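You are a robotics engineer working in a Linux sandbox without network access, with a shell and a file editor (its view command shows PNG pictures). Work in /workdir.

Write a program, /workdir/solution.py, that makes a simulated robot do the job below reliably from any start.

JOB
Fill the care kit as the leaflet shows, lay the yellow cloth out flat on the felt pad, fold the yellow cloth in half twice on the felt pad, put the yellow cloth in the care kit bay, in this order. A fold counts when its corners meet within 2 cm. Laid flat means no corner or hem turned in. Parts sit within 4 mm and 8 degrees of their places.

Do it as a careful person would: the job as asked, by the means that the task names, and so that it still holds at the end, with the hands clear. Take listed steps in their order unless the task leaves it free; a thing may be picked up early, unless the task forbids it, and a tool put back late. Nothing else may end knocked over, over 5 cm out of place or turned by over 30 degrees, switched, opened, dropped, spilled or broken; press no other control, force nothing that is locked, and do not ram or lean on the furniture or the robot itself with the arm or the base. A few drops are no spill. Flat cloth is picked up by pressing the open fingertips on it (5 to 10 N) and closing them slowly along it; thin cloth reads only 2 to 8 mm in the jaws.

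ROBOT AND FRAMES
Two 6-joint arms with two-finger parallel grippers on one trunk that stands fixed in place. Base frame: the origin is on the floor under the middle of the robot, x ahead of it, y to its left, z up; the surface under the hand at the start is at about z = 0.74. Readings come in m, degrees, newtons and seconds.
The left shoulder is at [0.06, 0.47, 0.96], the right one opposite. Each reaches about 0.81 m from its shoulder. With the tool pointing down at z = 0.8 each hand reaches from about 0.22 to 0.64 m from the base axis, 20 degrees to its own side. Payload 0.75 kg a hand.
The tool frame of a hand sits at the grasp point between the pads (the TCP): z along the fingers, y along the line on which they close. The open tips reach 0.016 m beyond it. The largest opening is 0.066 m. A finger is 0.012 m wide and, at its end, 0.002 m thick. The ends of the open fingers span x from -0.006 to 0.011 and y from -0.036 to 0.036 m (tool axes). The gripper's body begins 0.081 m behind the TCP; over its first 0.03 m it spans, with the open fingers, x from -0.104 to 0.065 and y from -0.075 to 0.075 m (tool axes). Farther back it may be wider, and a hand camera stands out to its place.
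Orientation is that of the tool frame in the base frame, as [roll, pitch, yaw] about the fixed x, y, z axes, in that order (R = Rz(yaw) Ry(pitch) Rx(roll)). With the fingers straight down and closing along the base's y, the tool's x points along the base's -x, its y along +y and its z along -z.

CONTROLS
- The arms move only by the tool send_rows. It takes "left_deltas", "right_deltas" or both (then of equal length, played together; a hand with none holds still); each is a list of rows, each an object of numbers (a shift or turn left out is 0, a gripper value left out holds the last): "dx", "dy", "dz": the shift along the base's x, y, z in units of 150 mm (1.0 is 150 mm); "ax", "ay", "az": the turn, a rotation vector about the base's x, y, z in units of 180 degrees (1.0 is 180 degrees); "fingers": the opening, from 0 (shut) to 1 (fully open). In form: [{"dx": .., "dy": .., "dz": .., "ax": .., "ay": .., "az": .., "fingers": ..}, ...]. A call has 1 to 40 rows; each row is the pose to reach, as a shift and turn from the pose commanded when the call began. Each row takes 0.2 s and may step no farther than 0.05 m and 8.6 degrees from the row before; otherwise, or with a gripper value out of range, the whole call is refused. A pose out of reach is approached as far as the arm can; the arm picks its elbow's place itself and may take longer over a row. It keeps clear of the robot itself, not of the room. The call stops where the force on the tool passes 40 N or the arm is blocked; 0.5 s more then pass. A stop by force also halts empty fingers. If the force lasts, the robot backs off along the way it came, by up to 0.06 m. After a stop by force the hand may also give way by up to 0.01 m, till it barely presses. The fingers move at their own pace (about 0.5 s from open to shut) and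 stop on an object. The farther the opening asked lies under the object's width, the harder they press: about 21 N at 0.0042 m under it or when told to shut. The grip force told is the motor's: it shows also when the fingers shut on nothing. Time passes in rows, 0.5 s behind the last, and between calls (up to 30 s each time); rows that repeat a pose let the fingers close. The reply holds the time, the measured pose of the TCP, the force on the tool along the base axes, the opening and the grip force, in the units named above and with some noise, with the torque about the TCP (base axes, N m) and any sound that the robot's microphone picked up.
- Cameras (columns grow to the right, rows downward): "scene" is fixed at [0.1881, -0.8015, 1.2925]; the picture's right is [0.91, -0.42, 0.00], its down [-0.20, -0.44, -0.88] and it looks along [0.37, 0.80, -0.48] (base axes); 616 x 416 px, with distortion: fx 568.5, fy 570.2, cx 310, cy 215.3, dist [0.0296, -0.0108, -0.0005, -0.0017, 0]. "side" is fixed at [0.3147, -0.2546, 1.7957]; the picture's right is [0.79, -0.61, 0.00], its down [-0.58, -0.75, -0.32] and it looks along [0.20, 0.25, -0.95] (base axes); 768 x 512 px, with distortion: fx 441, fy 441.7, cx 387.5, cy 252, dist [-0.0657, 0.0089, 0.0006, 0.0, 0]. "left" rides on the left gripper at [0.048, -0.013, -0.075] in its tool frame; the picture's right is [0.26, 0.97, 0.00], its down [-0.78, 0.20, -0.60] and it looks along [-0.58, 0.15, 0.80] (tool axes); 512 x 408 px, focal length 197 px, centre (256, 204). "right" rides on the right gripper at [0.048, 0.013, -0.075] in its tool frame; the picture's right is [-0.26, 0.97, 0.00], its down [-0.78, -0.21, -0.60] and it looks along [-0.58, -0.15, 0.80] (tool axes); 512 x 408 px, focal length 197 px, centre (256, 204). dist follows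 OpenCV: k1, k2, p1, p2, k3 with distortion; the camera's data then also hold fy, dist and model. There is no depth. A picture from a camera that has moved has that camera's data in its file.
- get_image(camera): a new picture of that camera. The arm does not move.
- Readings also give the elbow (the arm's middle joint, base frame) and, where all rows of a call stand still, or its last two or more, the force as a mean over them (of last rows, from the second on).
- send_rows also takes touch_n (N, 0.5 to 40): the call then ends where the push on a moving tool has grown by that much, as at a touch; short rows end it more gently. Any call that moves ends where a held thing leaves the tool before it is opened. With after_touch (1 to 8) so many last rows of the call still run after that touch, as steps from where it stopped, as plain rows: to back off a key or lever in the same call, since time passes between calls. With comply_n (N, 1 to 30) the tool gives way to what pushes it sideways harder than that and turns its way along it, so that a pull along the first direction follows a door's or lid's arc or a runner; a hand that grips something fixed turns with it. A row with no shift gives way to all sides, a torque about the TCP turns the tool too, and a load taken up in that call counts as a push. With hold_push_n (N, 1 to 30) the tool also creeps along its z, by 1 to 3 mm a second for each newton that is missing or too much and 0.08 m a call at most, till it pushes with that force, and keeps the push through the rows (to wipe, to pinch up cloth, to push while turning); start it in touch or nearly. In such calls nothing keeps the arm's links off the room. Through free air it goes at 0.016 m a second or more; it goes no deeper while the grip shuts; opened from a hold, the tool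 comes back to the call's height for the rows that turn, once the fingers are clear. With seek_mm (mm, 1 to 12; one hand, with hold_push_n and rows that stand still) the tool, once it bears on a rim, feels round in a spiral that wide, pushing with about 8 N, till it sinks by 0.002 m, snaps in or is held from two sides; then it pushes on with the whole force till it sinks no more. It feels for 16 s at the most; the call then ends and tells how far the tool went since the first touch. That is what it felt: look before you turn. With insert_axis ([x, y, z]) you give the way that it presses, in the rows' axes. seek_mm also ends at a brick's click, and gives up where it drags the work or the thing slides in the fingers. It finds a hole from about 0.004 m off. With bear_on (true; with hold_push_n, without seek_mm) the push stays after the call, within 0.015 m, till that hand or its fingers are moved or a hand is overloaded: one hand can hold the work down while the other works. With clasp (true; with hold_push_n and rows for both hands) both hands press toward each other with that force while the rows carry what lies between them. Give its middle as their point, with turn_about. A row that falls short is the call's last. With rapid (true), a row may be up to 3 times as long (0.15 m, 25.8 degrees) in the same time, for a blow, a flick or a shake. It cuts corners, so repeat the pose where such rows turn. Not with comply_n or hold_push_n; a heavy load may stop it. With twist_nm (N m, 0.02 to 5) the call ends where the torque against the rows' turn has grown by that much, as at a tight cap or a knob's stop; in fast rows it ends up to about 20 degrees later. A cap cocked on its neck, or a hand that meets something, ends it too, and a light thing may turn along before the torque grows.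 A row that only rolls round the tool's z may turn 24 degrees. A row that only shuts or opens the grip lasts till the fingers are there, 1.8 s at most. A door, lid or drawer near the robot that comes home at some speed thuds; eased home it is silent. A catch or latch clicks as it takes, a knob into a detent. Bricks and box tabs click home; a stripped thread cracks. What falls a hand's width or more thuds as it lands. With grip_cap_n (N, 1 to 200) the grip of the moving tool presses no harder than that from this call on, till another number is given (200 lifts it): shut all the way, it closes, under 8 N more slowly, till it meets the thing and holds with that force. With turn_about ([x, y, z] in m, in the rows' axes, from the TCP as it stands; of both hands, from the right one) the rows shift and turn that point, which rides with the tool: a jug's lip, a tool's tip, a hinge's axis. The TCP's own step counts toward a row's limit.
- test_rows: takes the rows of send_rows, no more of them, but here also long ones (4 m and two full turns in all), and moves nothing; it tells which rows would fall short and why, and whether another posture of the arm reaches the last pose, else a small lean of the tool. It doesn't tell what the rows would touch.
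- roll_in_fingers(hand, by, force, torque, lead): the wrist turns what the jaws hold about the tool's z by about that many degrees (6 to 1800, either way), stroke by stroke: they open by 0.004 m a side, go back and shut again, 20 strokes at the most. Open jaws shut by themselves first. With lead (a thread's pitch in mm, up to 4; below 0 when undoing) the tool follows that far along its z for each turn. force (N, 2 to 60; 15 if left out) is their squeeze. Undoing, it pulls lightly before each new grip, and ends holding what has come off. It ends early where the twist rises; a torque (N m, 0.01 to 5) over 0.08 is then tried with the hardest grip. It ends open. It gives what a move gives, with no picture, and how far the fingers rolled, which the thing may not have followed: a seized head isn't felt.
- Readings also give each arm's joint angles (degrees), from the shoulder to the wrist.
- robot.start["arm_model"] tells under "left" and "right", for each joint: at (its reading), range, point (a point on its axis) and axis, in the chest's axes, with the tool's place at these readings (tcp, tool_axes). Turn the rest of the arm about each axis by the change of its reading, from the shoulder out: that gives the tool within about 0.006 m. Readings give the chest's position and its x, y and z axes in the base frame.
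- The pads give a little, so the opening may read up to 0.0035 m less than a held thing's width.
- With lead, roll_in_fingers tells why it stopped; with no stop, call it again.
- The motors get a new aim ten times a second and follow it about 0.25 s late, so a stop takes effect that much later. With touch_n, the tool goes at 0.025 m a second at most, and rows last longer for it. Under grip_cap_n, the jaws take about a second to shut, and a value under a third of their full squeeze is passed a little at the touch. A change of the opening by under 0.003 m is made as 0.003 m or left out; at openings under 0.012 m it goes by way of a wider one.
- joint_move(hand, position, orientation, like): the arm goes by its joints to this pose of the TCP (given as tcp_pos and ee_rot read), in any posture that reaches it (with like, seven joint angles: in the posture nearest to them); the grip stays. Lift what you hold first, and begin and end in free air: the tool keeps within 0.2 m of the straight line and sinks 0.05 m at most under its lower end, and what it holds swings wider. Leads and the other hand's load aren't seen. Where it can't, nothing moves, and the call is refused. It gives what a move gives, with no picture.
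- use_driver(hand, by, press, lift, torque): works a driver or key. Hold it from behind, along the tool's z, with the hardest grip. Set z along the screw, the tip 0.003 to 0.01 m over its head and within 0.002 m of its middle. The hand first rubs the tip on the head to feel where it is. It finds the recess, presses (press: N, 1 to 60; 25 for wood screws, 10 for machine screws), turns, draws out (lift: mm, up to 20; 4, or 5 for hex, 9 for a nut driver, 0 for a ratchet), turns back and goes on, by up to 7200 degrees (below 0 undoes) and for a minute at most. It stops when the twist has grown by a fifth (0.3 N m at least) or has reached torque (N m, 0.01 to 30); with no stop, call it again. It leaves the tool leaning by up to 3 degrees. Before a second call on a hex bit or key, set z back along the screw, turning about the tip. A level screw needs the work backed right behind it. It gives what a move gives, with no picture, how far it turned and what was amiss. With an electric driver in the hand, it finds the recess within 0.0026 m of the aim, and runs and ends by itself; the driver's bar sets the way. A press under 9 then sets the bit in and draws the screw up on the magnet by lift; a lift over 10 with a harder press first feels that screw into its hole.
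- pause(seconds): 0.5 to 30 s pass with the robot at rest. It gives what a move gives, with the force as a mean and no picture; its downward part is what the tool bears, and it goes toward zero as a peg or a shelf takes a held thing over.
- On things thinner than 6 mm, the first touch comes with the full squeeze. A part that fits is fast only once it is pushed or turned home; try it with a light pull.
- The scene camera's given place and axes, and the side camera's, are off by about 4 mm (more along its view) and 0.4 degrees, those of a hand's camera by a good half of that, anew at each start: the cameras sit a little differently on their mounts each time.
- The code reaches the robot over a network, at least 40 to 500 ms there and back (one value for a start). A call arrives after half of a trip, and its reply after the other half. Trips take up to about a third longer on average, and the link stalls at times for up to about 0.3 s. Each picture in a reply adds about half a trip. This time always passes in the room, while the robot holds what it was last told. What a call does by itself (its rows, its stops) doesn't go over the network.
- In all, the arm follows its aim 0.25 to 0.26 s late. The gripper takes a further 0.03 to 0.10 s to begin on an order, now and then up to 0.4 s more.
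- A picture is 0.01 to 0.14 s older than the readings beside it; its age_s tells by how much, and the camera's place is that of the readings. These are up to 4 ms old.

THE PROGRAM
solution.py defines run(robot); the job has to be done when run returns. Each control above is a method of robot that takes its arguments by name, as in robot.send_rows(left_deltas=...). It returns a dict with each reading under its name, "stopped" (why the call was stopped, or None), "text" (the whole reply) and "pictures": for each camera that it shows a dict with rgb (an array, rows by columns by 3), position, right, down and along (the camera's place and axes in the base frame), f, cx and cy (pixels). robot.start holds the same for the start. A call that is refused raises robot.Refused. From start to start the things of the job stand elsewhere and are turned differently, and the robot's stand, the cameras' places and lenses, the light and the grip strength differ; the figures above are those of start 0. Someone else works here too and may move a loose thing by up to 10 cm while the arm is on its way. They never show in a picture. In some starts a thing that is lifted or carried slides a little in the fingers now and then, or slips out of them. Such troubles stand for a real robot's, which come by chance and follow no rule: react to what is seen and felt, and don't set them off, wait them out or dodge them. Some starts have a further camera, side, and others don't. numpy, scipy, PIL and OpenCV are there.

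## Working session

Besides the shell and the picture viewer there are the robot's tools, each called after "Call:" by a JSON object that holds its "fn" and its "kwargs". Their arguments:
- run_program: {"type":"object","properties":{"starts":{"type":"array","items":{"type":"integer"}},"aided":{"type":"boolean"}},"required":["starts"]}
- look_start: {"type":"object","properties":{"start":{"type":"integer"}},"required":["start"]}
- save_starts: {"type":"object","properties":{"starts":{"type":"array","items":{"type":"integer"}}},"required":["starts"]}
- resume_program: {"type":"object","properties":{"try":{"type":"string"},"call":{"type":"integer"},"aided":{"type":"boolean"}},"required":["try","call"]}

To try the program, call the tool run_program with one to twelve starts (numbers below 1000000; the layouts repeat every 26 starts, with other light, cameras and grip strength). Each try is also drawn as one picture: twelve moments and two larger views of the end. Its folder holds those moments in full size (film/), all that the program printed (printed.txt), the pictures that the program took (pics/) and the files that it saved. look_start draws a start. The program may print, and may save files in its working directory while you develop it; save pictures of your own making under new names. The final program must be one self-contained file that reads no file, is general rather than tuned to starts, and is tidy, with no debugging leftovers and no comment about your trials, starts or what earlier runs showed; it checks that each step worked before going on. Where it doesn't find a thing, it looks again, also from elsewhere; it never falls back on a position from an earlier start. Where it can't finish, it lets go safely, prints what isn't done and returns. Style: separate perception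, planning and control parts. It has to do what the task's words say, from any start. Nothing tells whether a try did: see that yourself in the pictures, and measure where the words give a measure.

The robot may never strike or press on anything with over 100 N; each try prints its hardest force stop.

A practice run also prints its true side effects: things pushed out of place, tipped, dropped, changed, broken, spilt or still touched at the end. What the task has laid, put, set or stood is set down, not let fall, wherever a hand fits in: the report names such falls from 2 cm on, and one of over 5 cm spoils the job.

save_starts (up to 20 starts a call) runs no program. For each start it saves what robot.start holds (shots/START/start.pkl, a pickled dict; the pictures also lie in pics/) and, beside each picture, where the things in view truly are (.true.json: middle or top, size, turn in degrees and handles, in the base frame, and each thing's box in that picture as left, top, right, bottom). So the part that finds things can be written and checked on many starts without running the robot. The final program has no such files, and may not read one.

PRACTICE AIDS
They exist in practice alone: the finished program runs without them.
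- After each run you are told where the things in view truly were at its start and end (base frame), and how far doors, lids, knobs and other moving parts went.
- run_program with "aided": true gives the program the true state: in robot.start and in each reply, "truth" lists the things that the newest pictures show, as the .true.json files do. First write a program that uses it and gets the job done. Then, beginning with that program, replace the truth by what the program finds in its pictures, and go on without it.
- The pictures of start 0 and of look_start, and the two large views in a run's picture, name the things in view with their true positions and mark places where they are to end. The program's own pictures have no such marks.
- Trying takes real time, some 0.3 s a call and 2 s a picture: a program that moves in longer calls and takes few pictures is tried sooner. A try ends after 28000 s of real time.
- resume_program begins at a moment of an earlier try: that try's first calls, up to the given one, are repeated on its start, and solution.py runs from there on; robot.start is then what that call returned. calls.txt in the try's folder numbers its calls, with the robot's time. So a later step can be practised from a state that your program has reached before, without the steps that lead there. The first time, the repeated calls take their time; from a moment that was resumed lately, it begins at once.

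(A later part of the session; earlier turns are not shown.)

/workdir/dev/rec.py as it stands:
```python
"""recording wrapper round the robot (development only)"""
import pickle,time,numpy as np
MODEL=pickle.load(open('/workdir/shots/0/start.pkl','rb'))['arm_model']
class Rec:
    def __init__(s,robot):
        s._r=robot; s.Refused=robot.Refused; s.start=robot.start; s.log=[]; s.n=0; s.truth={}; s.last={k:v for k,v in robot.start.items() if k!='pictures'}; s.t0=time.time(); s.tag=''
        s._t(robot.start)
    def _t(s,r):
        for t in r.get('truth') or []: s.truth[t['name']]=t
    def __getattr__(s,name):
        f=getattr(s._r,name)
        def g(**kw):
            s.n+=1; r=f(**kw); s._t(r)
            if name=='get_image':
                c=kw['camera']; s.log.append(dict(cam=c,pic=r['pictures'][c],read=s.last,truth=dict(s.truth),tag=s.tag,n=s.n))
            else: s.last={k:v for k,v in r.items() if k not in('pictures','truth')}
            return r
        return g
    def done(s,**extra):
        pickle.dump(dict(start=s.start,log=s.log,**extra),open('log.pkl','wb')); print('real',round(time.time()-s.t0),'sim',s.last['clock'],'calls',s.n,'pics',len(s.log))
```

```bash
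cd /workdir; ls; ls dev dev/src; wc -l dev/src/*; cat dev/build.py; cat dev/m_fill.py
```

```text
dev
pics
runs
shots
solution.py
start0
view
dev:
__pycache__
build.py
common.py
dbg.py
lib.py
m_fill.py
m_settle.py
m_survey.py
off.py
rec.py
sh.py
src
surv.pkl
t1.py
t10.py
t10b.py
t11.py
t12.py
t13.py
t14.py
t15.py
t16.py
t17.py
t18.py
t19.py
t2.py
t20.py
t21.py
t3.py
t4.py
t5.py
t6.py
t7.py
t8.py
t9.py
v5.pkl
vc.py
vf.py
xlib.py
y.py

dev/src:
__pycache__
a_geometry.py
b_models.py
c_perception.py
d_planning.py
e_control.py
f_job.py
      0 dev/src/__pycache__
    191 dev/src/a_geometry.py
    286 dev/src/b_models.py
    574 dev/src/c_perception.py
    190 dev/src/d_planning.py
    124 dev/src/e_control.py
    148 dev/src/f_job.py
   1513 total
"""usage: build.py [dev main file]  -> dev/lib.py (always) and solution.py"""
import glob,sys
src=''.join(open(f).read() for f in sorted(glob.glob('/workdir/dev/src/[a-z]_*.py')))
open('/workdir/dev/lib.py','w').write(src)
if len(sys.argv)>1:
    open('/workdir/solution.py','w').write(src if sys.argv[1]=='final' else open('/workdir/dev/'+sys.argv[1]).read())
import sys; sys.path.insert(0,'/workdir/dev')
from lib import *
from rec import *
import traceback,dbg
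def run(robot):
    r=Rec(robot); J=Job(r)
    try:
        J.survey(); print('survey done',r.last['clock'],r.n)
        for p in PARTS:
            r.tag=p.name; J.bring(p); t=r.truth[p.name]; T=r.truth['care kit tray']
            LOG(' TRUE',(upright(*T['centre'][:2],TABLE,(T['yaw']+90)*DEG).local([*t['centre'][:2],t['foot_top_z'][0]])*1000).round(1),t['tilt'],t['yaw']-T['yaw'],T['centre'],r.last['clock'],r.n)
    except Exception: traceback.print_exc(file=sys.stdout)
    r.done(); dbg.dump()wc: dev/src/__pycache__: Is a directory
```

```bash
cd /workdir; cat dev/src/a_geometry.py dev/src/b_models.py
```

```text
import itertools
from dataclasses import dataclass, field

import cv2
import numpy as np
from scipy import ndimage
from scipy.optimize import linear_sum_assignment
from scipy.spatial.transform import Rotation

# ======================================================================================
# Geometry and kinematics
# ======================================================================================

UP = np.array([0.0, 0.0, 1.0])
DEG = np.pi / 180


def unit(v):
    v = np.asarray(v, float)
    return v / (np.linalg.norm(v, axis=-1, keepdims=True) + 1e-12)


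def wrap(angle, period=2 * np.pi):
    return (angle + period / 2) % period - period / 2


def _plane_turn(angle, i, j):
    angle = np.asarray(angle, float)
    R = np.zeros(angle.shape + (3, 3))
    R[..., 3 - i - j, 3 - i - j] = 1
    R[..., i, i] = R[..., j, j] = np.cos(angle)
    R[..., j, i] = np.sin(angle)
    R[..., i, j] = -np.sin(angle)
    return R


def rot_y(angle):
    return _plane_turn(angle, 2, 0)


def rot_z(angle):
    return _plane_turn(angle, 0, 1)


def rot_exp(vector):
    return Rotation.from_rotvec(vector).as_matrix()


def rot_log(R):
    return Rotation.from_matrix(R).as_rotvec()


def heading_vector(angle):
    return np.array([np.cos(angle), np.sin(angle), 0.0])


def tool_rotation(heading, lean):
    """Fingers down, closing level and across `heading`, their tips swung toward it by `lean`."""
    return rot_z(heading) @ rot_y(np.pi - np.asarray(lean, float))


@dataclass
class Pose:
    R: np.ndarray
    p: np.ndarray

    def __matmul__(self, other):
        return Pose(self.R @ other.R, self.R @ other.p + self.p)

    def inverse(self):
        return Pose(self.R.T, -self.R.T @ self.p)

    def apply(self, points):
        return np.asarray(points) @ self.R.T + self.p

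    def local(self, points):
        return (np.asarray(points) - self.p) @ self.R

    def shifted(self, shift):
        return Pose(self.R, self.p + shift)

    def raised(self, height):
        return self.shifted(UP * height)

    def nudged(self, step):
        """Turned about its own origin by step[:3] and shifted by step[3:], in the parent's axes."""
        return Pose(rot_exp(step[:3]) @ self.R, self.p + step[3:])

    def step_to(self, other):
        return np.r_[rot_log(other.R @ self.R.T), other.p - self.p]

    @property
    def yaw(self):
        return np.arctan2(self.R[1, 0], self.R[0, 0])


def upright(x, y, z, yaw=0.0):
    return Pose(rot_z(yaw), np.array([x, y, z], float))


def freedom(pose, turns=(), shifts=(), pivot=None):
    """Nudges of a pose, one a column: turns about axes through a pivot, and shifts."""
    arm = np.zeros(3) if pivot is None else pose.p - pivot
    columns = [np.r_[turn, np.cross(turn, arm)] for turn in turns]
    return np.array(columns + [np.r_[0, 0, 0, shift] for shift in shifts]).T


def sliding(pose, shift, turn):
    """The freedom of a thing that rests on a level surface."""
    return freedom(pose, [UP * turn], np.eye(3)[:2] * shift)


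class Kinematics:
    """One arm: waist, shoulder, elbow and a spherical wrist. Joint values are its readings in radians."""

    JOINTS = [0, 1, 3, 4, 5, 6]
    REACH = 0.600
    EASY = np.array([0, 0, 0, 0, 1.0, 0])      # picks the posture with the wrist bent downward

    def __init__(self, model, chest):
        points = np.array(model["point"]) + chest
        self.side = float(np.sign(model["axis"][0][2]))
        self.shoulder = points[1]
        upper = points[3] - points[1]
        self.upper = np.linalg.norm(upper)
        self.fore = np.linalg.norm(points[5] - points[3])
        self.hand = np.linalg.norm(np.array(model["tcp"]) + chest - points[5])
        outward = upper @ heading_vector(self.side * model["at"][0] * DEG)
        self.crook = np.arctan2(outward, upper[2]) - model["at"][1] * DEG
        self.limits = np.array(model["range"])[self.JOINTS] * DEG

    def chain(self, q):
        """Joint axes, points on them, tool rotation and TCP, for one posture or an array of them."""
        q = np.asarray(q, float)
        waist = rot_z(self.side * q[..., 0])
        upper = waist @ rot_y(q[..., 1] + self.crook)
        fore = waist @ rot_y(q[..., 1] + q[..., 2])
        rolled = fore @ rot_z(self.side * q[..., 3])
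        tool = rolled @ rot_y(q[..., 4]) @ rot_z(self.side * q[..., 5])
        elbow = self.shoulder + self.upper * upper[..., 2]
        wrist = elbow + self.fore * fore[..., 2]
        shoulder = np.broadcast_to(self.shoulder, elbow.shape)
        axes = [self.side * waist[..., 2], waist[..., 1], waist[..., 1],
                self.side * fore[..., 2], rolled[..., 1], self.side * tool[..., 2]]
        points = [shoulder, shoulder, elbow, wrist, wrist, wrist]
        return np.stack(axes, -2), np.stack(points, -2), tool, wrist + self.hand * tool[..., 2]

    def forward(self, q):
        return Pose(*self.chain(q)[2:])

    def jacobian(self, q):
        axes, points, _, tcp = self.chain(q)
        return np.vstack([axes.T, np.cross(axes, tcp - points).T])

    def postures(self, R, p):
        """Both elbow-up postures for tool poses, shape (..., 2, 6), and the wrist's distance from the shoulder."""
        w = p - self.hand * R[..., 2] - self.shoulder
        azimuth = np.arctan2(w[..., 1], w[..., 0])
        span = np.linalg.norm(w, axis=-1)
        cosine = (span ** 2 - self.upper ** 2 - self.fore ** 2) / (2 * self.upper * self.fore)
        bend = np.arccos(np.clip(cosine, -1, 1))
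        upper = np.arctan2(np.hypot(w[..., 0], w[..., 1]), w[..., 2]) - np.arctan2(
            self.fore * np.sin(bend), self.upper + self.fore * np.cos(bend))
        M = np.swapaxes(rot_z(azimuth) @ rot_y(upper + bend), -1, -2) @ R
        pitch = np.arccos(np.clip(M[..., 2, 2], -1, 1))
        roll = np.arctan2(M[..., 1, 2], M[..., 0, 2])
        spin = np.arctan2(M[..., 2, 1], -M[..., 2, 0])
        arm = [self.side * azimuth, upper - self.crook, bend + self.crook]
        plain = np.stack(arm + [self.side * roll, pitch, self.side * spin], -1)
        flipped = np.stack(arm + [wrap(self.side * roll + np.pi), -pitch, wrap(self.side * spin + np.pi)], -1)
        return np.stack([plain, flipped], -2), span

    def within_limits(self, q, margin=3 * DEG):
        return np.all((q > self.limits[:, 0] + margin) & (q < self.limits[:, 1] - margin), axis=-1)

    def inverse(self, pose, near, reach=REACH, margin=3 * DEG):
        """The posture for a pose that lies nearest to `near`, or None where there is none."""
        options, span = self.postures(pose.R, pose.p)
        options = [q for q in options if self.within_limits(q, margin)]
        if span > reach or not options:
            return None
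        return min(options, key=lambda q: np.abs(q - near).sum())

    def gravity_torque(self, q):
        axes, points, _, tcp = self.chain(q)
        links = [(0.8, (points[1] + points[2]) / 2, 2), (0.75, (points[2] + points[3]) / 2, 3),
                 (0.6, (points[3] + tcp) / 2, 6)]
        torque = np.zeros(6)
        for mass, centre, carriers in links:
            torque[:carriers] -= 9.81 * mass * (axes * np.cross(centre - points, UP)).sum(1)[:carriers]
        return torque


# ======================================================================================
# Models: the shapes and colours of the things of the job, and of the gripper
# ======================================================================================

TABLE = 0.74
WORK_AREA = np.array([[0.24, -0.66], [0.90, 0.66]])
TABLE_COLOUR = np.array([120.0, 150.0, 176.0])

# Mean and spread of log(red / green), log(blue / green) and log(brightness), with the table at TABLE_COLOUR.
MATERIALS = {
    "table": ([-0.20, 0.15, 5.02], [0.030, 0.022, 0.20]),
    "felt": ([-0.02, -0.01, 4.70], [0.028, 0.028, 0.15]),
    "wood": ([0.20, -0.31, 5.12], [0.080, 0.075, 0.33]),
    "cork": ([0.16, -0.29, 5.10], [0.060, 0.090, 0.33]),
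    "paper": ([0.00, -0.03, 5.42], [0.030, 0.040, 0.17]),
    "label": ([0.00, -0.03, 5.00], [0.035, 0.035, 0.42]),
    "cloth": ([0.19, -0.91, 5.02], [0.055, 0.200, 0.25]),
    "amber": ([0.42, -0.40, 4.35], [0.170, 0.300, 0.35]),
    "black": ([-0.02, -0.02, 3.95], [0.050, 0.050, 0.40]),
    "lid": ([-0.38, -0.16, 4.62], [0.110, 0.060, 0.28]),
    "steel": ([-0.11, 0.06, 4.62], [0.080, 0.070, 0.25]),
    "handle": ([0.40, -0.28, 4.28], [0.110, 0.160, 0.25]),
    "brass": ([0.19, -0.62, 4.55], [0.080, 0.180, 0.20]),
    "bristle": ([0.04, -0.17, 5.28], [0.050, 0.090, 0.25]),
    "green": ([-0.22, -0.20, 4.85], [0.045, 0.035, 0.30]),
    "cream": ([0.04, -0.24, 5.12], [0.045, 0.100, 0.35]),
    "orange": ([0.47, -0.60, 4.70], [0.100, 0.150, 0.35]),
    "red": ([0.68, -0.17, 4.35], [0.170, 0.090, 0.35]),
}


@dataclass
class Outline:
    """Points on edges. `contrast` weighs the colours so that they rise toward an edge's left, seen
    from above; where it is zero, any change of colour counts."""

    points: np.ndarray
    along: np.ndarray
    contrast: np.ndarray

    def where(self, keep):
        return Outline(self.points[keep], self.along[keep], self.contrast[keep])

    @staticmethod
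    def of_lines(corners, spacing, contrast=(0, 0, 0)):
        points, along = [], []
        for a, b in zip(corners[:-1], corners[1:]):
            count = max(1, round(np.linalg.norm(b - a) / spacing))
            points += [a + (b - a) * (i + 1) / (count + 1) for i in range(count)]
            along += [unit(b - a)] * count
        return Outline(np.array(points), np.array(along), np.tile(np.array(contrast, float), (len(points), 1)))

    @staticmethod
    def join(outlines):
        return Outline(*[np.vstack([getattr(o, name) for o in outlines]) for name in ("points", "along", "contrast")])


@dataclass
class Solid:
    """An upright prism. `half` is (radius,) or the half sides of a rectangle. Its lower and upper rims
    show as edges, set in by their bevels, unless those are None."""

    material: str
    bottom: float
    top: float
    half: tuple
    centre: tuple = (0.0, 0.0)
    bevels: tuple = (0.0003, 0.0003)

    @property
    def round(self):
        return len(self.half) == 1

    def rim(self, height, inset=0.0):
        """The corners round the prism, anticlockwise, the first one repeated."""
        if self.round:
            angles = np.linspace(0, 2 * np.pi, 41)
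            corners = np.c_[np.cos(angles), np.sin(angles)]
        else:
            corners = np.array([[1, 1], [-1, 1], [-1, -1], [1, -1], [1, 1]])
        return np.c_[corners * np.subtract(self.half, inset) + self.centre, np.full(len(corners), height)]

    def distance(self, points):
        flat = np.abs(points[..., :2] - self.centre)
        if self.round:
            side = np.hypot(flat[..., 0], flat[..., 1]) - self.half[0]
        else:
            side = np.maximum(flat[..., 0] - self.half[0], flat[..., 1] - self.half[1])
        end = np.maximum(self.bottom - points[..., 2], points[..., 2] - self.top)
        return np.where((side > 0) & (end > 0), np.hypot(side, end), np.maximum(side, end))

    def skin(self, spacing):
        """Patches of the surface: their middles, and their outward normals times their areas."""
        points, faces = [], []
        rim = self.rim(0)[::2] if self.round else self.rim(0)
        layers = max(1, round((self.top - self.bottom) / spacing))
        for a, b in zip(rim[:-1], rim[1:]):
            count = max(1, round(np.linalg.norm(b - a) / spacing))
            for i, j in itertools.product(range(count), range(layers)):
                height = self.bottom + (self.top - self.bottom) * (j + 0.5) / layers
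                points.append(a + (b - a) * (i + 0.5) / count + UP * height)
                faces.append(np.cross(b - a, UP) / count * (self.top - self.bottom) / layers)
        sides = 2 * np.resize(self.half, 2)
        counts = np.maximum(2, np.round(sides / spacing)).astype(int)
        for cell in itertools.product(*map(range, counts)):
            place = ((np.array(cell) + 0.5) / counts - 0.5) * sides
            if not self.round or np.hypot(*place) < self.half[0]:
                points += [np.r_[place + self.centre, self.top], np.r_[place + self.centre, self.bottom]]
                faces += [UP * np.prod(sides / counts), -UP * np.prod(sides / counts)]
        return np.array(points), np.array(faces)

    def outline(self, eye, spacing):
        """The edges and outlines that face an eye."""
        inset = 0.0 if self.round else self.bevels[0]
        low, high = self.rim(self.bottom + 0.001, inset), self.rim(self.top - 0.001, inset)
        facing = (np.cross(np.diff(low, axis=0), UP) * (eye - low[:-1])).sum(1) > 0
        sides = (facing != np.roll(facing, 1)) | (facing & (not self.round))
        lines = [np.array([low[i], high[i]]) for i in np.flatnonzero(sides) if any(self.bevels)]
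        for height, bevel, whole in zip((self.bottom, self.top), self.bevels, (eye[2] < self.bottom, eye[2] > self.top)):
            if bevel is not None:
                rim = self.rim(height, bevel)
                lines += [rim[i:i + 2] for i in np.flatnonzero(facing | whole)]
        return [Outline.of_lines(line, spacing) for line in lines]


class Shape:
    """Solids stacked in a frame whose origin is the middle of the foot."""

    def __init__(self, solids, spacing=0.003, markings=None):
        self.solids, self.markings = solids, markings
        self.height = max(solid.top for solid in solids)
        self.radius = max(np.linalg.norm(solid.half) for solid in solids)
        self.extent = np.hypot(self.radius, self.height / 2)
        self.round = all(solid.round for solid in solids)
        self.corners = np.vstack([solid.rim(z) for solid in solids for z in (solid.bottom, solid.top)])
        self.skin = []
        for solid in solids:
            points, faces = solid.skin(spacing)
            bare = self.distance(points + 0.0005 * unit(faces)) > 0
            self.skin.append((solid.material, points[bare], faces[bare]))

    def distance(self, points):
        return np.min([solid.distance(points) for solid in self.solids], axis=0)

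    def rests(self):
        """Its ways to lie on the table other than upright, as poses with its middle over the origin."""
        turns = [rot_y(np.pi / 2)]
        if self.round and self.height < self.radius:
            turns.append(rot_y(np.pi))
        elif not self.round and len(set(self.solids[0].half)) > 1:
            turns.append(rot_y(np.pi / 2) @ rot_z(np.pi / 2))
        return [Pose(R, UP * (TABLE - (self.corners @ R[2]).min()) - R[:, 2] * [1, 1, 0] * self.height / 2) for R in turns]

    def outline(self, eye):
        return self.markings or Outline.join([line for solid in self.solids for line in solid.outline(eye, 0.0012)])


@dataclass
class Thing:
    shape: Shape
    pose: Pose

    def distance(self, points):
        return self.shape.distance(self.pose.local(points))

    @property
    def middle(self):
        return self.pose.apply(UP * self.shape.height / 2)


@dataclass
class Part:
    """A part of the kit, held at one of the heights `grips` over its foot. Its pocket is a hollow in
    the tray's frame, in which it stands turned by `turn`."""

    name: str
    shape: Shape
    grips: tuple
    pocket: Solid
    turn: float = 0.0
    swatch: tuple = None

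    @property
    def symmetry(self):
        """The least turn about its axis that leaves it as it was; zero for a round part."""
        half = self.shape.solids[0].half
        return 0.0 if self.shape.round else np.pi / 2 if half[0] == half[1] else np.pi

    @property
    def seat(self):
        return upright(*self.pocket.centre, self.pocket.bottom, self.turn)

    def width(self, azimuth, height):
        """What the fingers close on when they come from this azimuth."""
        half = next(solid.half for solid in self.shape.solids if solid.top >= height)
        return 2 * (half[0] if self.shape.round else np.abs([np.sin(azimuth), np.cos(azimuth)]) @ half)


TRAY_HEIGHT = 0.026
BAY = Solid("wood", 0.006, TRAY_HEIGHT, (0.088, 0.088), (-0.054, 0.0))


def _pocket(u, v, depth, *half):
    return Solid("wood", TRAY_HEIGHT - depth, TRAY_HEIGHT, half, (u, v))


def _stick(colour, v, swatch):
    shape = Shape([Solid(colour, 0, 0.056, (0.007, 0.007))])
    return Part(f"{colour} filler stick", shape, (0.049,), _pocket(0.068, v, 0.014, 0.0078, 0.0078), swatch=swatch)


def _turned(*layers):
    """A round shape from layers of (material, top, radius, lower bevel, upper bevel), in millimetres."""
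    solids, bottom = [], 0.0
    for material, top, radius, *bevels in layers:
        bevels = tuple(None if bevel is None else bevel / 1000 for bevel in bevels)
        solids.append(Solid(material, bottom, top / 1000, (radius / 1000,), bevels=bevels))
        bottom = top / 1000
    return Shape(solids)


# In the order of the leaflet. A stick's hole is the one beside the swatch of its colour.
PARTS = [
    Part("small oil bottle",
         _turned(("amber", 16.5, 17.2, 0.4, None), ("label", 51.2, 17.3, 0.01, 0.01), ("amber", 59, 17.1, None, None),
                 ("amber", 69.5, 13, None, None), ("black", 86, 10.4, 0.2, 1.5)),
         (0.047, 0.079), _pocket(0.116, 0.062, 0.014, 0.0179)),
    Part("beeswax tin", _turned(("steel", 15.6, 25.2, 0.3, None), ("lid", 23.4, 25.2, 0.2, 0.9)),
         (0.023,), _pocket(0.116, 0.002, 0.009, 0.026)),
    Part("round wax dauber",
         _turned(("handle", 37.7, 12.1, 0.4, 0.01), ("brass", 48, 12.2, None, None), ("bristle", 73, 12.6, None, 0.9)),
         (0.040, 0.062), _pocket(0.116, -0.060, 0.014, 0.01285)),
    Part("cork rubbing block", Shape([Solid("cork", 0, 0.032, (0.025, 0.014))]),
         (0.028,), _pocket(0.064, -0.056, 0.014, 0.015, 0.026), turn=np.pi / 2),
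    _stick("cream", 0.074, (0, 0.5, 0.5)),
    _stick("orange", 0.047, (0, -0.3, -0.7)),
    _stick("red", 0.020, (0, -0.8, -0.2)),
    _stick("black", -0.007, (-0.7, -0.3, 0)),
]


def _tray():
    body, darker = Solid("wood", 0, TRAY_HEIGHT, (0.150, 0.096)), (-0.5, -0.4, -0.1)
    lines = [Outline.of_lines(body.rim(TRAY_HEIGHT), 0.004, (1, 0, -0.3)),
             Outline.of_lines(BAY.rim(TRAY_HEIGHT), 0.004, darker)]
    for part in PARTS:
        lines.append(Outline.of_lines(part.pocket.rim(TRAY_HEIGHT), 0.0015, darker))
        if part.swatch:
            swatch = Solid("wood", 0, 0, (0.006, 0.008), (0.0483, part.pocket.centre[1]))
            lines.append(Outline.of_lines(swatch.rim(TRAY_HEIGHT), 0.002, part.swatch))
    return Shape([body], 0.012, Outline.join(lines))


def _pad():
    body = Solid("felt", 0, 0.003, (0.175, 0.185))
    return Shape([body], 0.02, Outline.of_lines(body.rim(body.top), 0.005, (0.3, -0.3, -1)))


TRAY = _tray()
PAD = _pad()
STICK_BLOCK = Shape([Solid("green", 0, 0.018, (0.048, 0.040))], 0.006)
STICK_HOLES = np.array([[u, v, 0.006] for u in (-0.025, 0.025) for v in (-0.021, 0.021)])
LEAFLET = Shape([Solid("paper", 0, 0.297, (0.015, 0.21), (0.015, 0))], 0.02)
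LEAFLET_REST = Pose(rot_y(27 * DEG), UP * TABLE)
SHAPES = {"tray": TRAY, "pad": PAD, "leaflet": LEAFLET, "stick block": STICK_BLOCK} | {part.name: part.shape for part in PARTS}
STANDING = upright(0, 0, TABLE)

# One finger in the tool's frame, y counted from its inner face, as two convex pieces.
FINGER = [
    np.array([[7.3, 0.9, 17.3], [7.3, 3, 17.3], [-1.2, 0, 15.5], [-27.9, 7.8, -53.4], [18.1, 6.6, -37.4],
              [14, 14, -14], [19, 19, -30], [-28, 20, -53]]) / 1000,
    np.array([[18, 6.6, -37], [21, 19, -31], [22, 27, -35], [23, 36, -44], [24, 40, -56], [22, 7, -62],
              [-28, 7.8, -53], [-28, 60, -70], [-20, 8, -75]]) / 1000,
]
# The straight edges of the right hand's open fingers that its camera sees against the room.
FINGER_EDGES = np.array([[[-1.2, 32.9, 15.5], [-28.0, 40.5, -53.4]], [[-1.3, -32.9, 15.5], [-27.8, -40.9, -53.4]],
                         [[7.5, 36.1, 17.4], [14.5, 47.2, -13.8]], [[7.5, -36.1, 17.4], [14.4, -47.1, -13.9]]]) / 1000
# The rest of the gripper, as boxes from corner to corner: rail, camera, counterweight and motor.
GRIPPER = np.array([[[-30, -75, -105], [30, 75, -76]], [[30, -32, -105], [66, 32, -72]],
                    [[-118, -25, -140], [-30, 25, -90]], [[-34, -34, -200], [34, 34, -105]]]) / 1000
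FOREARM_RADIUS = 0.04
PADS = np.array([0.002, 0.0, 0.006])       # the point between the fingers that is laid on a part's axis
TIPS = np.array([0.003, 0.0, 0.0165])
OPENING = 0.066
```

```bash
cd /workdir; sed -n 1,300p dev/src/c_perception.py
```

```text
# ======================================================================================
# Perception: pictures, and the fitting of shapes to their colours and edges
# ======================================================================================

RANDOM = np.random.default_rng(0)
ODD_COLOUR = 0.05      # the density of colours that no material explains


def camera_pose(picture):
    axes = np.array([picture["right"], picture["down"], picture["along"]]).T
    return Pose(Rotation.from_matrix(axes).as_matrix(), np.array(picture["position"], float))


def sample(image, pixels):
    """An image's values at fractional pixels of any shape; zero outside it."""
    flat = pixels.reshape(-1, 2).astype(np.float32)
    padded = np.vstack([flat, np.zeros((-len(flat) % 1000, 2), np.float32)]).reshape(-1, 1000, 2)
    values = cv2.remap(image, padded, None, cv2.INTER_LINEAR)
    return values.reshape(padded.size // 2, -1)[:len(flat)].reshape(pixels.shape[:-1] + image.shape[2:])


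def table_gain(rgb):
    """How much brighter than TABLE_COLOUR the table shows in a picture, by channel."""
    colours = rgb[::2, ::2].reshape(-1, 3).astype(float)
    blue = colours[(colours[:, 2] > 1.22 * colours[:, 0]) & (colours[:, 1] > colours[:, 0]) & (colours[:, 2] > 80)]
    return np.median(blue, axis=0) / TABLE_COLOUR if len(blue) > 500 else np.ones(3)


class View:
    """A picture with the camera's pose, in colours that are evened out by the gain."""

    def __init__(self, picture, pose, gain):
        self.pose = pose
        self.focal = np.array([picture["f"], picture.get("fy", picture["f"])])
        self.centre = np.array([picture["cx"], picture["cy"]]) - 0.5
        rgb = np.ascontiguousarray(picture["rgb"])
        if "dist" in picture:
            matrix = np.vstack([np.c_[np.diag(self.focal), self.centre], UP])
            rgb = cv2.undistort(rgb, matrix, np.array(picture["dist"], float))
        self.rgb = (rgb / gain).astype(np.float32)
        self.clear = np.zeros(rgb.shape[:2], np.float32)
        self.clear[2:-2, 2:-2] = 1
        self._likelihoods = {}
        self.expect([])

    def project(self, points):
        return self.project_local(self.pose.local(points))

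    def project_local(self, points):
        return points[..., :2] / np.maximum(points[..., 2:], 0.004) * self.focal + self.centre

    def rays(self, pixels):
        flat = (np.asarray(pixels) - self.centre) / self.focal
        return np.concatenate([flat, np.ones_like(flat[..., :1])], -1) @ self.pose.R.T

    def on_level(self, pixels, height):
        rays = self.rays(pixels)
        return self.pose.p + rays * (height - self.pose.p[2]) / np.minimum(rays[..., 2:], -1e-3)

    def paint(self, image, points, value, margin=0):
        """Fills the picture of the convex hull of points."""
        local = self.pose.local(points)
        ahead, behind = local[local[:, 2] > 0.004], local[local[:, 2] <= 0.004]
        if len(ahead):
            a, b = ahead[:, None], behind[None]
            crossings = (a + (b - a) * (a[..., 2:] - 0.004) / (a[..., 2:] - b[..., 2:])).reshape(-1, 3)
            pixels = self.project_local(np.vstack([ahead, crossings]))
            hull = cv2.convexHull(np.round(pixels).astype(np.int32))
            cv2.fillConvexPoly(image, hull, value)
            if margin:
                cv2.polylines(image, [hull], True, value, 2 * margin)

    def hide_fingers(self, tool, gap):
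        for piece, side in itertools.product(FINGER, (1, -1)):
            self.paint(self.clear, tool.apply((piece + [0, gap / 2, 0]) * [1, side, 1]), 0, margin=2)

    def likelihood(self, material):
        if material not in self._likelihoods:
            logs = np.log(cv2.GaussianBlur(self.rgb, (0, 0), 0.6) + 8)
            tone = np.dstack([logs[..., 0] - logs[..., 1], logs[..., 2] - logs[..., 1], np.log(self.rgb.mean(2) + 8)])
            mean, spread = np.array(MATERIALS[material], np.float32)
            misfit = (((tone - mean) / spread) ** 2).sum(2)
            self._likelihoods[material] = (1 + misfit / 7) ** -5 / (14 * spread.prod()) + np.float32(ODD_COLOUR)
        return self._likelihoods[material]

    def expect(self, grounds, covers=()):
        """Tells what lies behind a thing that is looked for, and what may stand before it."""
        self.grounds, self.covers = list(grounds), list(covers)
        self._evidence = {}

    def table_top(self):
        """The pixels within the outline of the bare table."""
        bare = cv2.morphologyEx((self.likelihood("table") > 40).astype(np.uint8), cv2.MORPH_OPEN, np.ones((7, 7)))
        _, labels, stats, centres = cv2.connectedComponentsWithStats(bare)
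        spots = self.on_level(centres, TABLE)[:, :2]
        inside = np.all((spots > WORK_AREA[0]) & (spots < WORK_AREA[1]), axis=1)
        keep = (stats[:, cv2.CC_STAT_AREA] > 300) & inside
        keep[1 + np.argmax(np.r_[stats[1:, cv2.CC_STAT_AREA], -1]):][:1] = True
        pixels, top = cv2.findNonZero(bare * keep[labels]), np.zeros_like(self.clear)
        return top if pixels is None else cv2.fillConvexPoly(top, cv2.convexHull(pixels), 1)

    def evidence(self, material):
        """By pixel, how much better a material explains the colour than what is expected there."""
        if "ground" not in self._evidence:
            ground, known = self.likelihood("table"), self.table_top()
            for thing in self.grounds:
                area = np.zeros_like(known)
                self.paint(area, thing.pose.apply(thing.shape.corners), 1, margin=1)
                ground = np.where(area > 0, np.maximum(ground, self.likelihood(thing.shape.solids[0].material)), ground)
                known = np.maximum(known, area)
            for thing in self.covers:
                self.paint(known, thing.pose.apply(thing.shape.corners), 0)
            self.known, self._evidence["ground"] = known * self.clear, ground
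        if material not in self._evidence:
            odds = np.log(self.likelihood(material) / self._evidence["ground"])
            self._evidence[material] = np.dstack([np.clip(odds, -3, 5) * self.known, self.known])
        return self._evidence[material]

    def sees(self, points, things):
        """Which points are neither behind the fingers nor behind one of the things."""
        seen = (sample(self.clear, self.project(points)) > 0.99) & (self.pose.local(points)[:, 2] > 0.02)
        rays, lengths = unit(self.pose.p - points), np.linalg.norm(self.pose.p - points, axis=1)
        for thing in things:
            nearest = ((thing.middle - points) * rays).sum(1)
            near = seen & (np.linalg.norm(points + nearest[:, None] * rays - thing.middle, axis=1) < thing.shape.extent)
            ends = np.clip(nearest[near, None] + [-thing.shape.extent, thing.shape.extent], 0.003, lengths[near, None])
            sight = points[near, None] + np.linspace(*ends.T, 24, axis=1)[..., None] * rays[near, None]
            seen[near] = thing.distance(sight).min(1, initial=1) > -0.0004
        return seen


def colour_match(view, shape, R, p, thin=1):
    """For many poses: the summed evidence for the shape, and the pixels that it was seen in."""
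    total = np.zeros((len(p), 2))
    turned = (view.pose.R.T @ R).astype(np.float32).swapaxes(-1, -2)
    origin = view.pose.local(p).astype(np.float32)[:, None]
    for material, points, faces in shape.skin:
        local = points[::thin].astype(np.float32) @ turned + origin
        facing = -(local * (faces[::thin].astype(np.float32) @ turned)).sum(-1)
        area = np.maximum(facing, 0) / np.maximum(local[..., 2], 0.03) ** 3 * view.focal.prod() * thin
        total += np.einsum("ij,ijk->ik", area, sample(view.evidence(material), view.project_local(local)))
    return total.T


def colour_score(views, shape, R, p, thin=1):
    """For many poses: the mean evidence in each view, summed. A view that shows little counts for less."""
    score = 0
    for view in views:
        evidence, pixels = colour_match(view, shape, R, p, thin)
        distance = np.linalg.norm(p + R[..., 2] * shape.height / 2 - view.pose.p, axis=-1)
        whole = view.focal.prod() * shape.radius * (shape.radius + shape.height) / np.maximum(distance, 0.05) ** 2
        score = score + evidence / (pixels + 0.3 * whole + 20)
    return score


def climb(score, pose, basis, rounds=10, count=200):
    """Cross-entropy search for the nudge of a pose, within about `basis`, that scores best."""
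    size = basis.shape[1]
    mean, spread = np.zeros(size), np.eye(size)
    for turn in range(rounds):
        draws = RANDOM.multivariate_normal(mean, spread, count)
        steps = draws @ basis.T
        scores = score(rot_exp(steps[:, :3]) @ pose.R, pose.p + steps[:, 3:], turn / rounds)
        best = draws[np.argsort(-scores * (1 - 0.002 * np.sign(scores) * (draws ** 2).sum(1)))[:count // 8]]
        mean, spread = best.mean(0), 0.75 * np.cov(best.T) + 0.25 * spread
    return mean


def fit_colours(views, thing, basis, thin=3):
    best = climb(lambda R, p, _: sum(colour_match(view, thing.shape, R, p, thin)[0] for view in views), thing.pose, basis)
    return Thing(thing.shape, thing.pose.nudged(basis @ best))


def colour_support(views, thing):
    """The mean evidence for a thing, and the number of pixels that it rests on."""
    evidence, pixels = sum(colour_match(view, thing.shape, thing.pose.R[None], thing.pose.p[None])[:, 0] for view in views)
    return evidence / (pixels + 20), pixels


def edge_frames(view, points, along):
    """The pixels of edge points given in the camera's frame, and the edges' left normals there."""
    pixels = view.project_local(points)
    tangents = unit(view.project_local(points + 1e-3 * along) - pixels)
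    return pixels, np.stack([tangents[..., 1], -tangents[..., 0]], -1)


def colour_rise(change, contrast):
    signed = np.any(contrast != 0, axis=-1)
    return np.where(signed, (change * contrast).sum(-1), np.linalg.norm(change, axis=-1) / 1.5)


def find_edges(view, outline, pose, reach):
    """For each point, its pixel, its normal, how far along that the edge lies, and whether there is one."""
    local = view.pose.inverse() @ pose
    pixels, normals = edge_frames(view, local.apply(outline.points), outline.along @ local.R.T)
    steps = np.arange(-reach - 1.25, reach + 1.3, 0.5)
    lines = pixels[:, None] + steps[:, None] * normals[:, None]
    aside = normals[:, None, ::-1] * [1, -1]
    profile = sum(sample(view.rgb, lines + k * aside) for k in (-1, 0, 1)) / 3
    rise = colour_rise(profile[:, 3:] - profile[:, :-3], outline.contrast[:, None])
    places = (steps[3:] + steps[:-3]) / 2
    peak = np.argmax(rise[:, 1:-1] * np.exp(-0.5 * (places[1:-1] / reach) ** 2), axis=1) + 1
    before, best, after = (rise[np.arange(len(peak)), peak + k] for k in (-1, 0, 1))
    offsets = places[peak] + 0.25 * (before - after) / np.minimum(before - 2 * best + after, -1e-6)
    return pixels, normals, offsets, (best > 7) & (best >= before) & (best >= after)


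@dataclass
class Fit:
    pose: Pose
    step: np.ndarray          # in units of the basis
    doubt: np.ndarray         # its covariance
    support: float            # the share of the visible outline that lies on edges
    count: int


def fit_edges(view, outline, pose, basis, step=None, noise=1.0):
    """Nudges a pose within about `basis` till its outline lies on the picture's nearest edges."""
    size = basis.shape[1]
    step = np.zeros(size) if step is None else step
    if len(outline.points) < 5:
        return Fit(pose, np.zeros(size), np.eye(size), 0.0, 0)
    for reach in (5, 3, 2, 2):
        moved = pose.nudged(basis @ step)
        pixels, normals, offsets, found = find_edges(view, outline, moved, reach)
        points = moved.apply(outline.points)
        depths = view.pose.local(points)[:, 2]
        slack = 0.7 + 0.00022 * view.focal[0] / depths
        gradient = np.c_[normals * view.focal, -(normals * (pixels - view.centre)).sum(1)] @ view.pose.R.T / depths[:, None]
        A = np.c_[np.cross(points - moved.p, gradient), gradient] @ basis
        change = np.zeros(size)
        for scale in reach * np.array([0.6, 0.4, 0.25, 0.25]):
            misses = (offsets - A @ change) / slack
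            weights = found / (1 + (misses / scale) ** 2) / (noise * slack) ** 2
            doubt = np.linalg.inv(A.T * weights @ A + np.eye(size))
            change = doubt @ (A.T * weights @ offsets - step)
        step = step + change
    hits = found & (np.abs(offsets - A @ change) < slack)
    return Fit(pose.nudged(basis @ step), step, doubt, hits.mean(), hits.sum())


def seek_edges(view, outline, pose, basis, blur=4.0):
    """A rough step toward the picture's edges, from too far off for `fit_edges`."""
    outline = outline.where(slice(None, None, 1 + len(outline.points) // 300))

    def score(R, p, progress):
        width = max(1.0, blur * (1 - progress))
        smooth = cv2.GaussianBlur(view.rgb, (0, 0), width)
        turned = (view.pose.R.T @ R).swapaxes(-1, -2)
        pixels, normals = edge_frames(view, outline.points @ turned + view.pose.local(p)[:, None], outline.along @ turned)
        change = sample(smooth, pixels + width * normals) - sample(smooth, pixels - width * normals)
        return (np.tanh(colour_rise(change, outline.contrast) / 25) * sample(view.clear, pixels)).sum(1)

    return climb(score, pose, basis, rounds=12, count=320)


def fit_outline(view, outline, pose, basis, noise=1.0):
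    """Fits an outline to the nearest edges, or to farther ones where those suit it better."""
    fits = [fit_edges(view, outline, pose, basis, noise=noise)]
    if fits[0].support < 0.88 and len(outline.points) >= 5:
        fits.append(fit_edges(view, outline, pose, basis, seek_edges(view, outline, pose, basis), noise))
    return max(fits, key=lambda fit: fit.support - 0.004 * fit.step @ fit.step)


def visible_outline(view, thing, others=()):
    """The part of a thing's outline that is in sight, thinned to a few pixels, and its share of the whole."""
    outline = thing.shape.outline(thing.pose.local(view.pose.p))
    cells = np.round(view.project(thing.pose.apply(outline.points)) / 4)
    outline = outline.where(np.unique(cells, axis=0, return_index=True)[1])
    seen = view.sees(thing.pose.apply(outline.points), [thing, *others])
    return outline.where(seen), seen.mean()


def search(views, shape, rests, turns, area=WORK_AREA):
    """The best pose of a shape on the table. `rests` are its ways to lie there, as poses over the origin."""
    spacing = float(np.clip(shape.radius / 2, 0.007, 0.03))
    places = np.stack(np.meshgrid(*[np.arange(a, b + spacing, spacing) for a, b in zip(*area)], [0]), -1).reshape(-1, 3)
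    thin = max(1, sum(len(points) for _, points, _ in shape.skin) // 70) | 1
    candidates = []
    for rest, turn in itertools.product(rests, turns):
        pose = upright(0, 0, 0, turn) @ rest
        scores = colour_score(views, shape, pose.R[None], places + pose.p, thin)
        candidates.append((scores.max(), pose.shifted(places[np.argmax(scores)])))
    things = []
    for _, pose in sorted(candidates, key=lambda candidate: -candidate[0])[:3]:
        basis = freedom(pose, [UP * 0.25], np.eye(3)[:2] * spacing, pivot=Thing(shape, pose).middle)
        things.append(fit_colours(views, Thing(shape, pose), basis))
    return max(things, key=lambda thing: colour_score(views, shape, thing.pose.R[None], thing.pose.p[None])[0])


class Calibration:
    """A Kalman filter over what is not known of the arms, and over the places of the tray and the pad.

    Each arm has constant joint offsets, play that changes with its posture, and its camera's seat."""

    SPREADS = {"offsets": np.array([1.5, 1.5, 2.0, 3.0, 3.0, 3.0]) * DEG,
               "play": np.array([0.08, 0.10, 0.12, 0.2, 0.2, 0.2]) * DEG,
               "seat": np.r_[np.full(3, 0.25 * DEG), np.full(3, 0.003)]}
```

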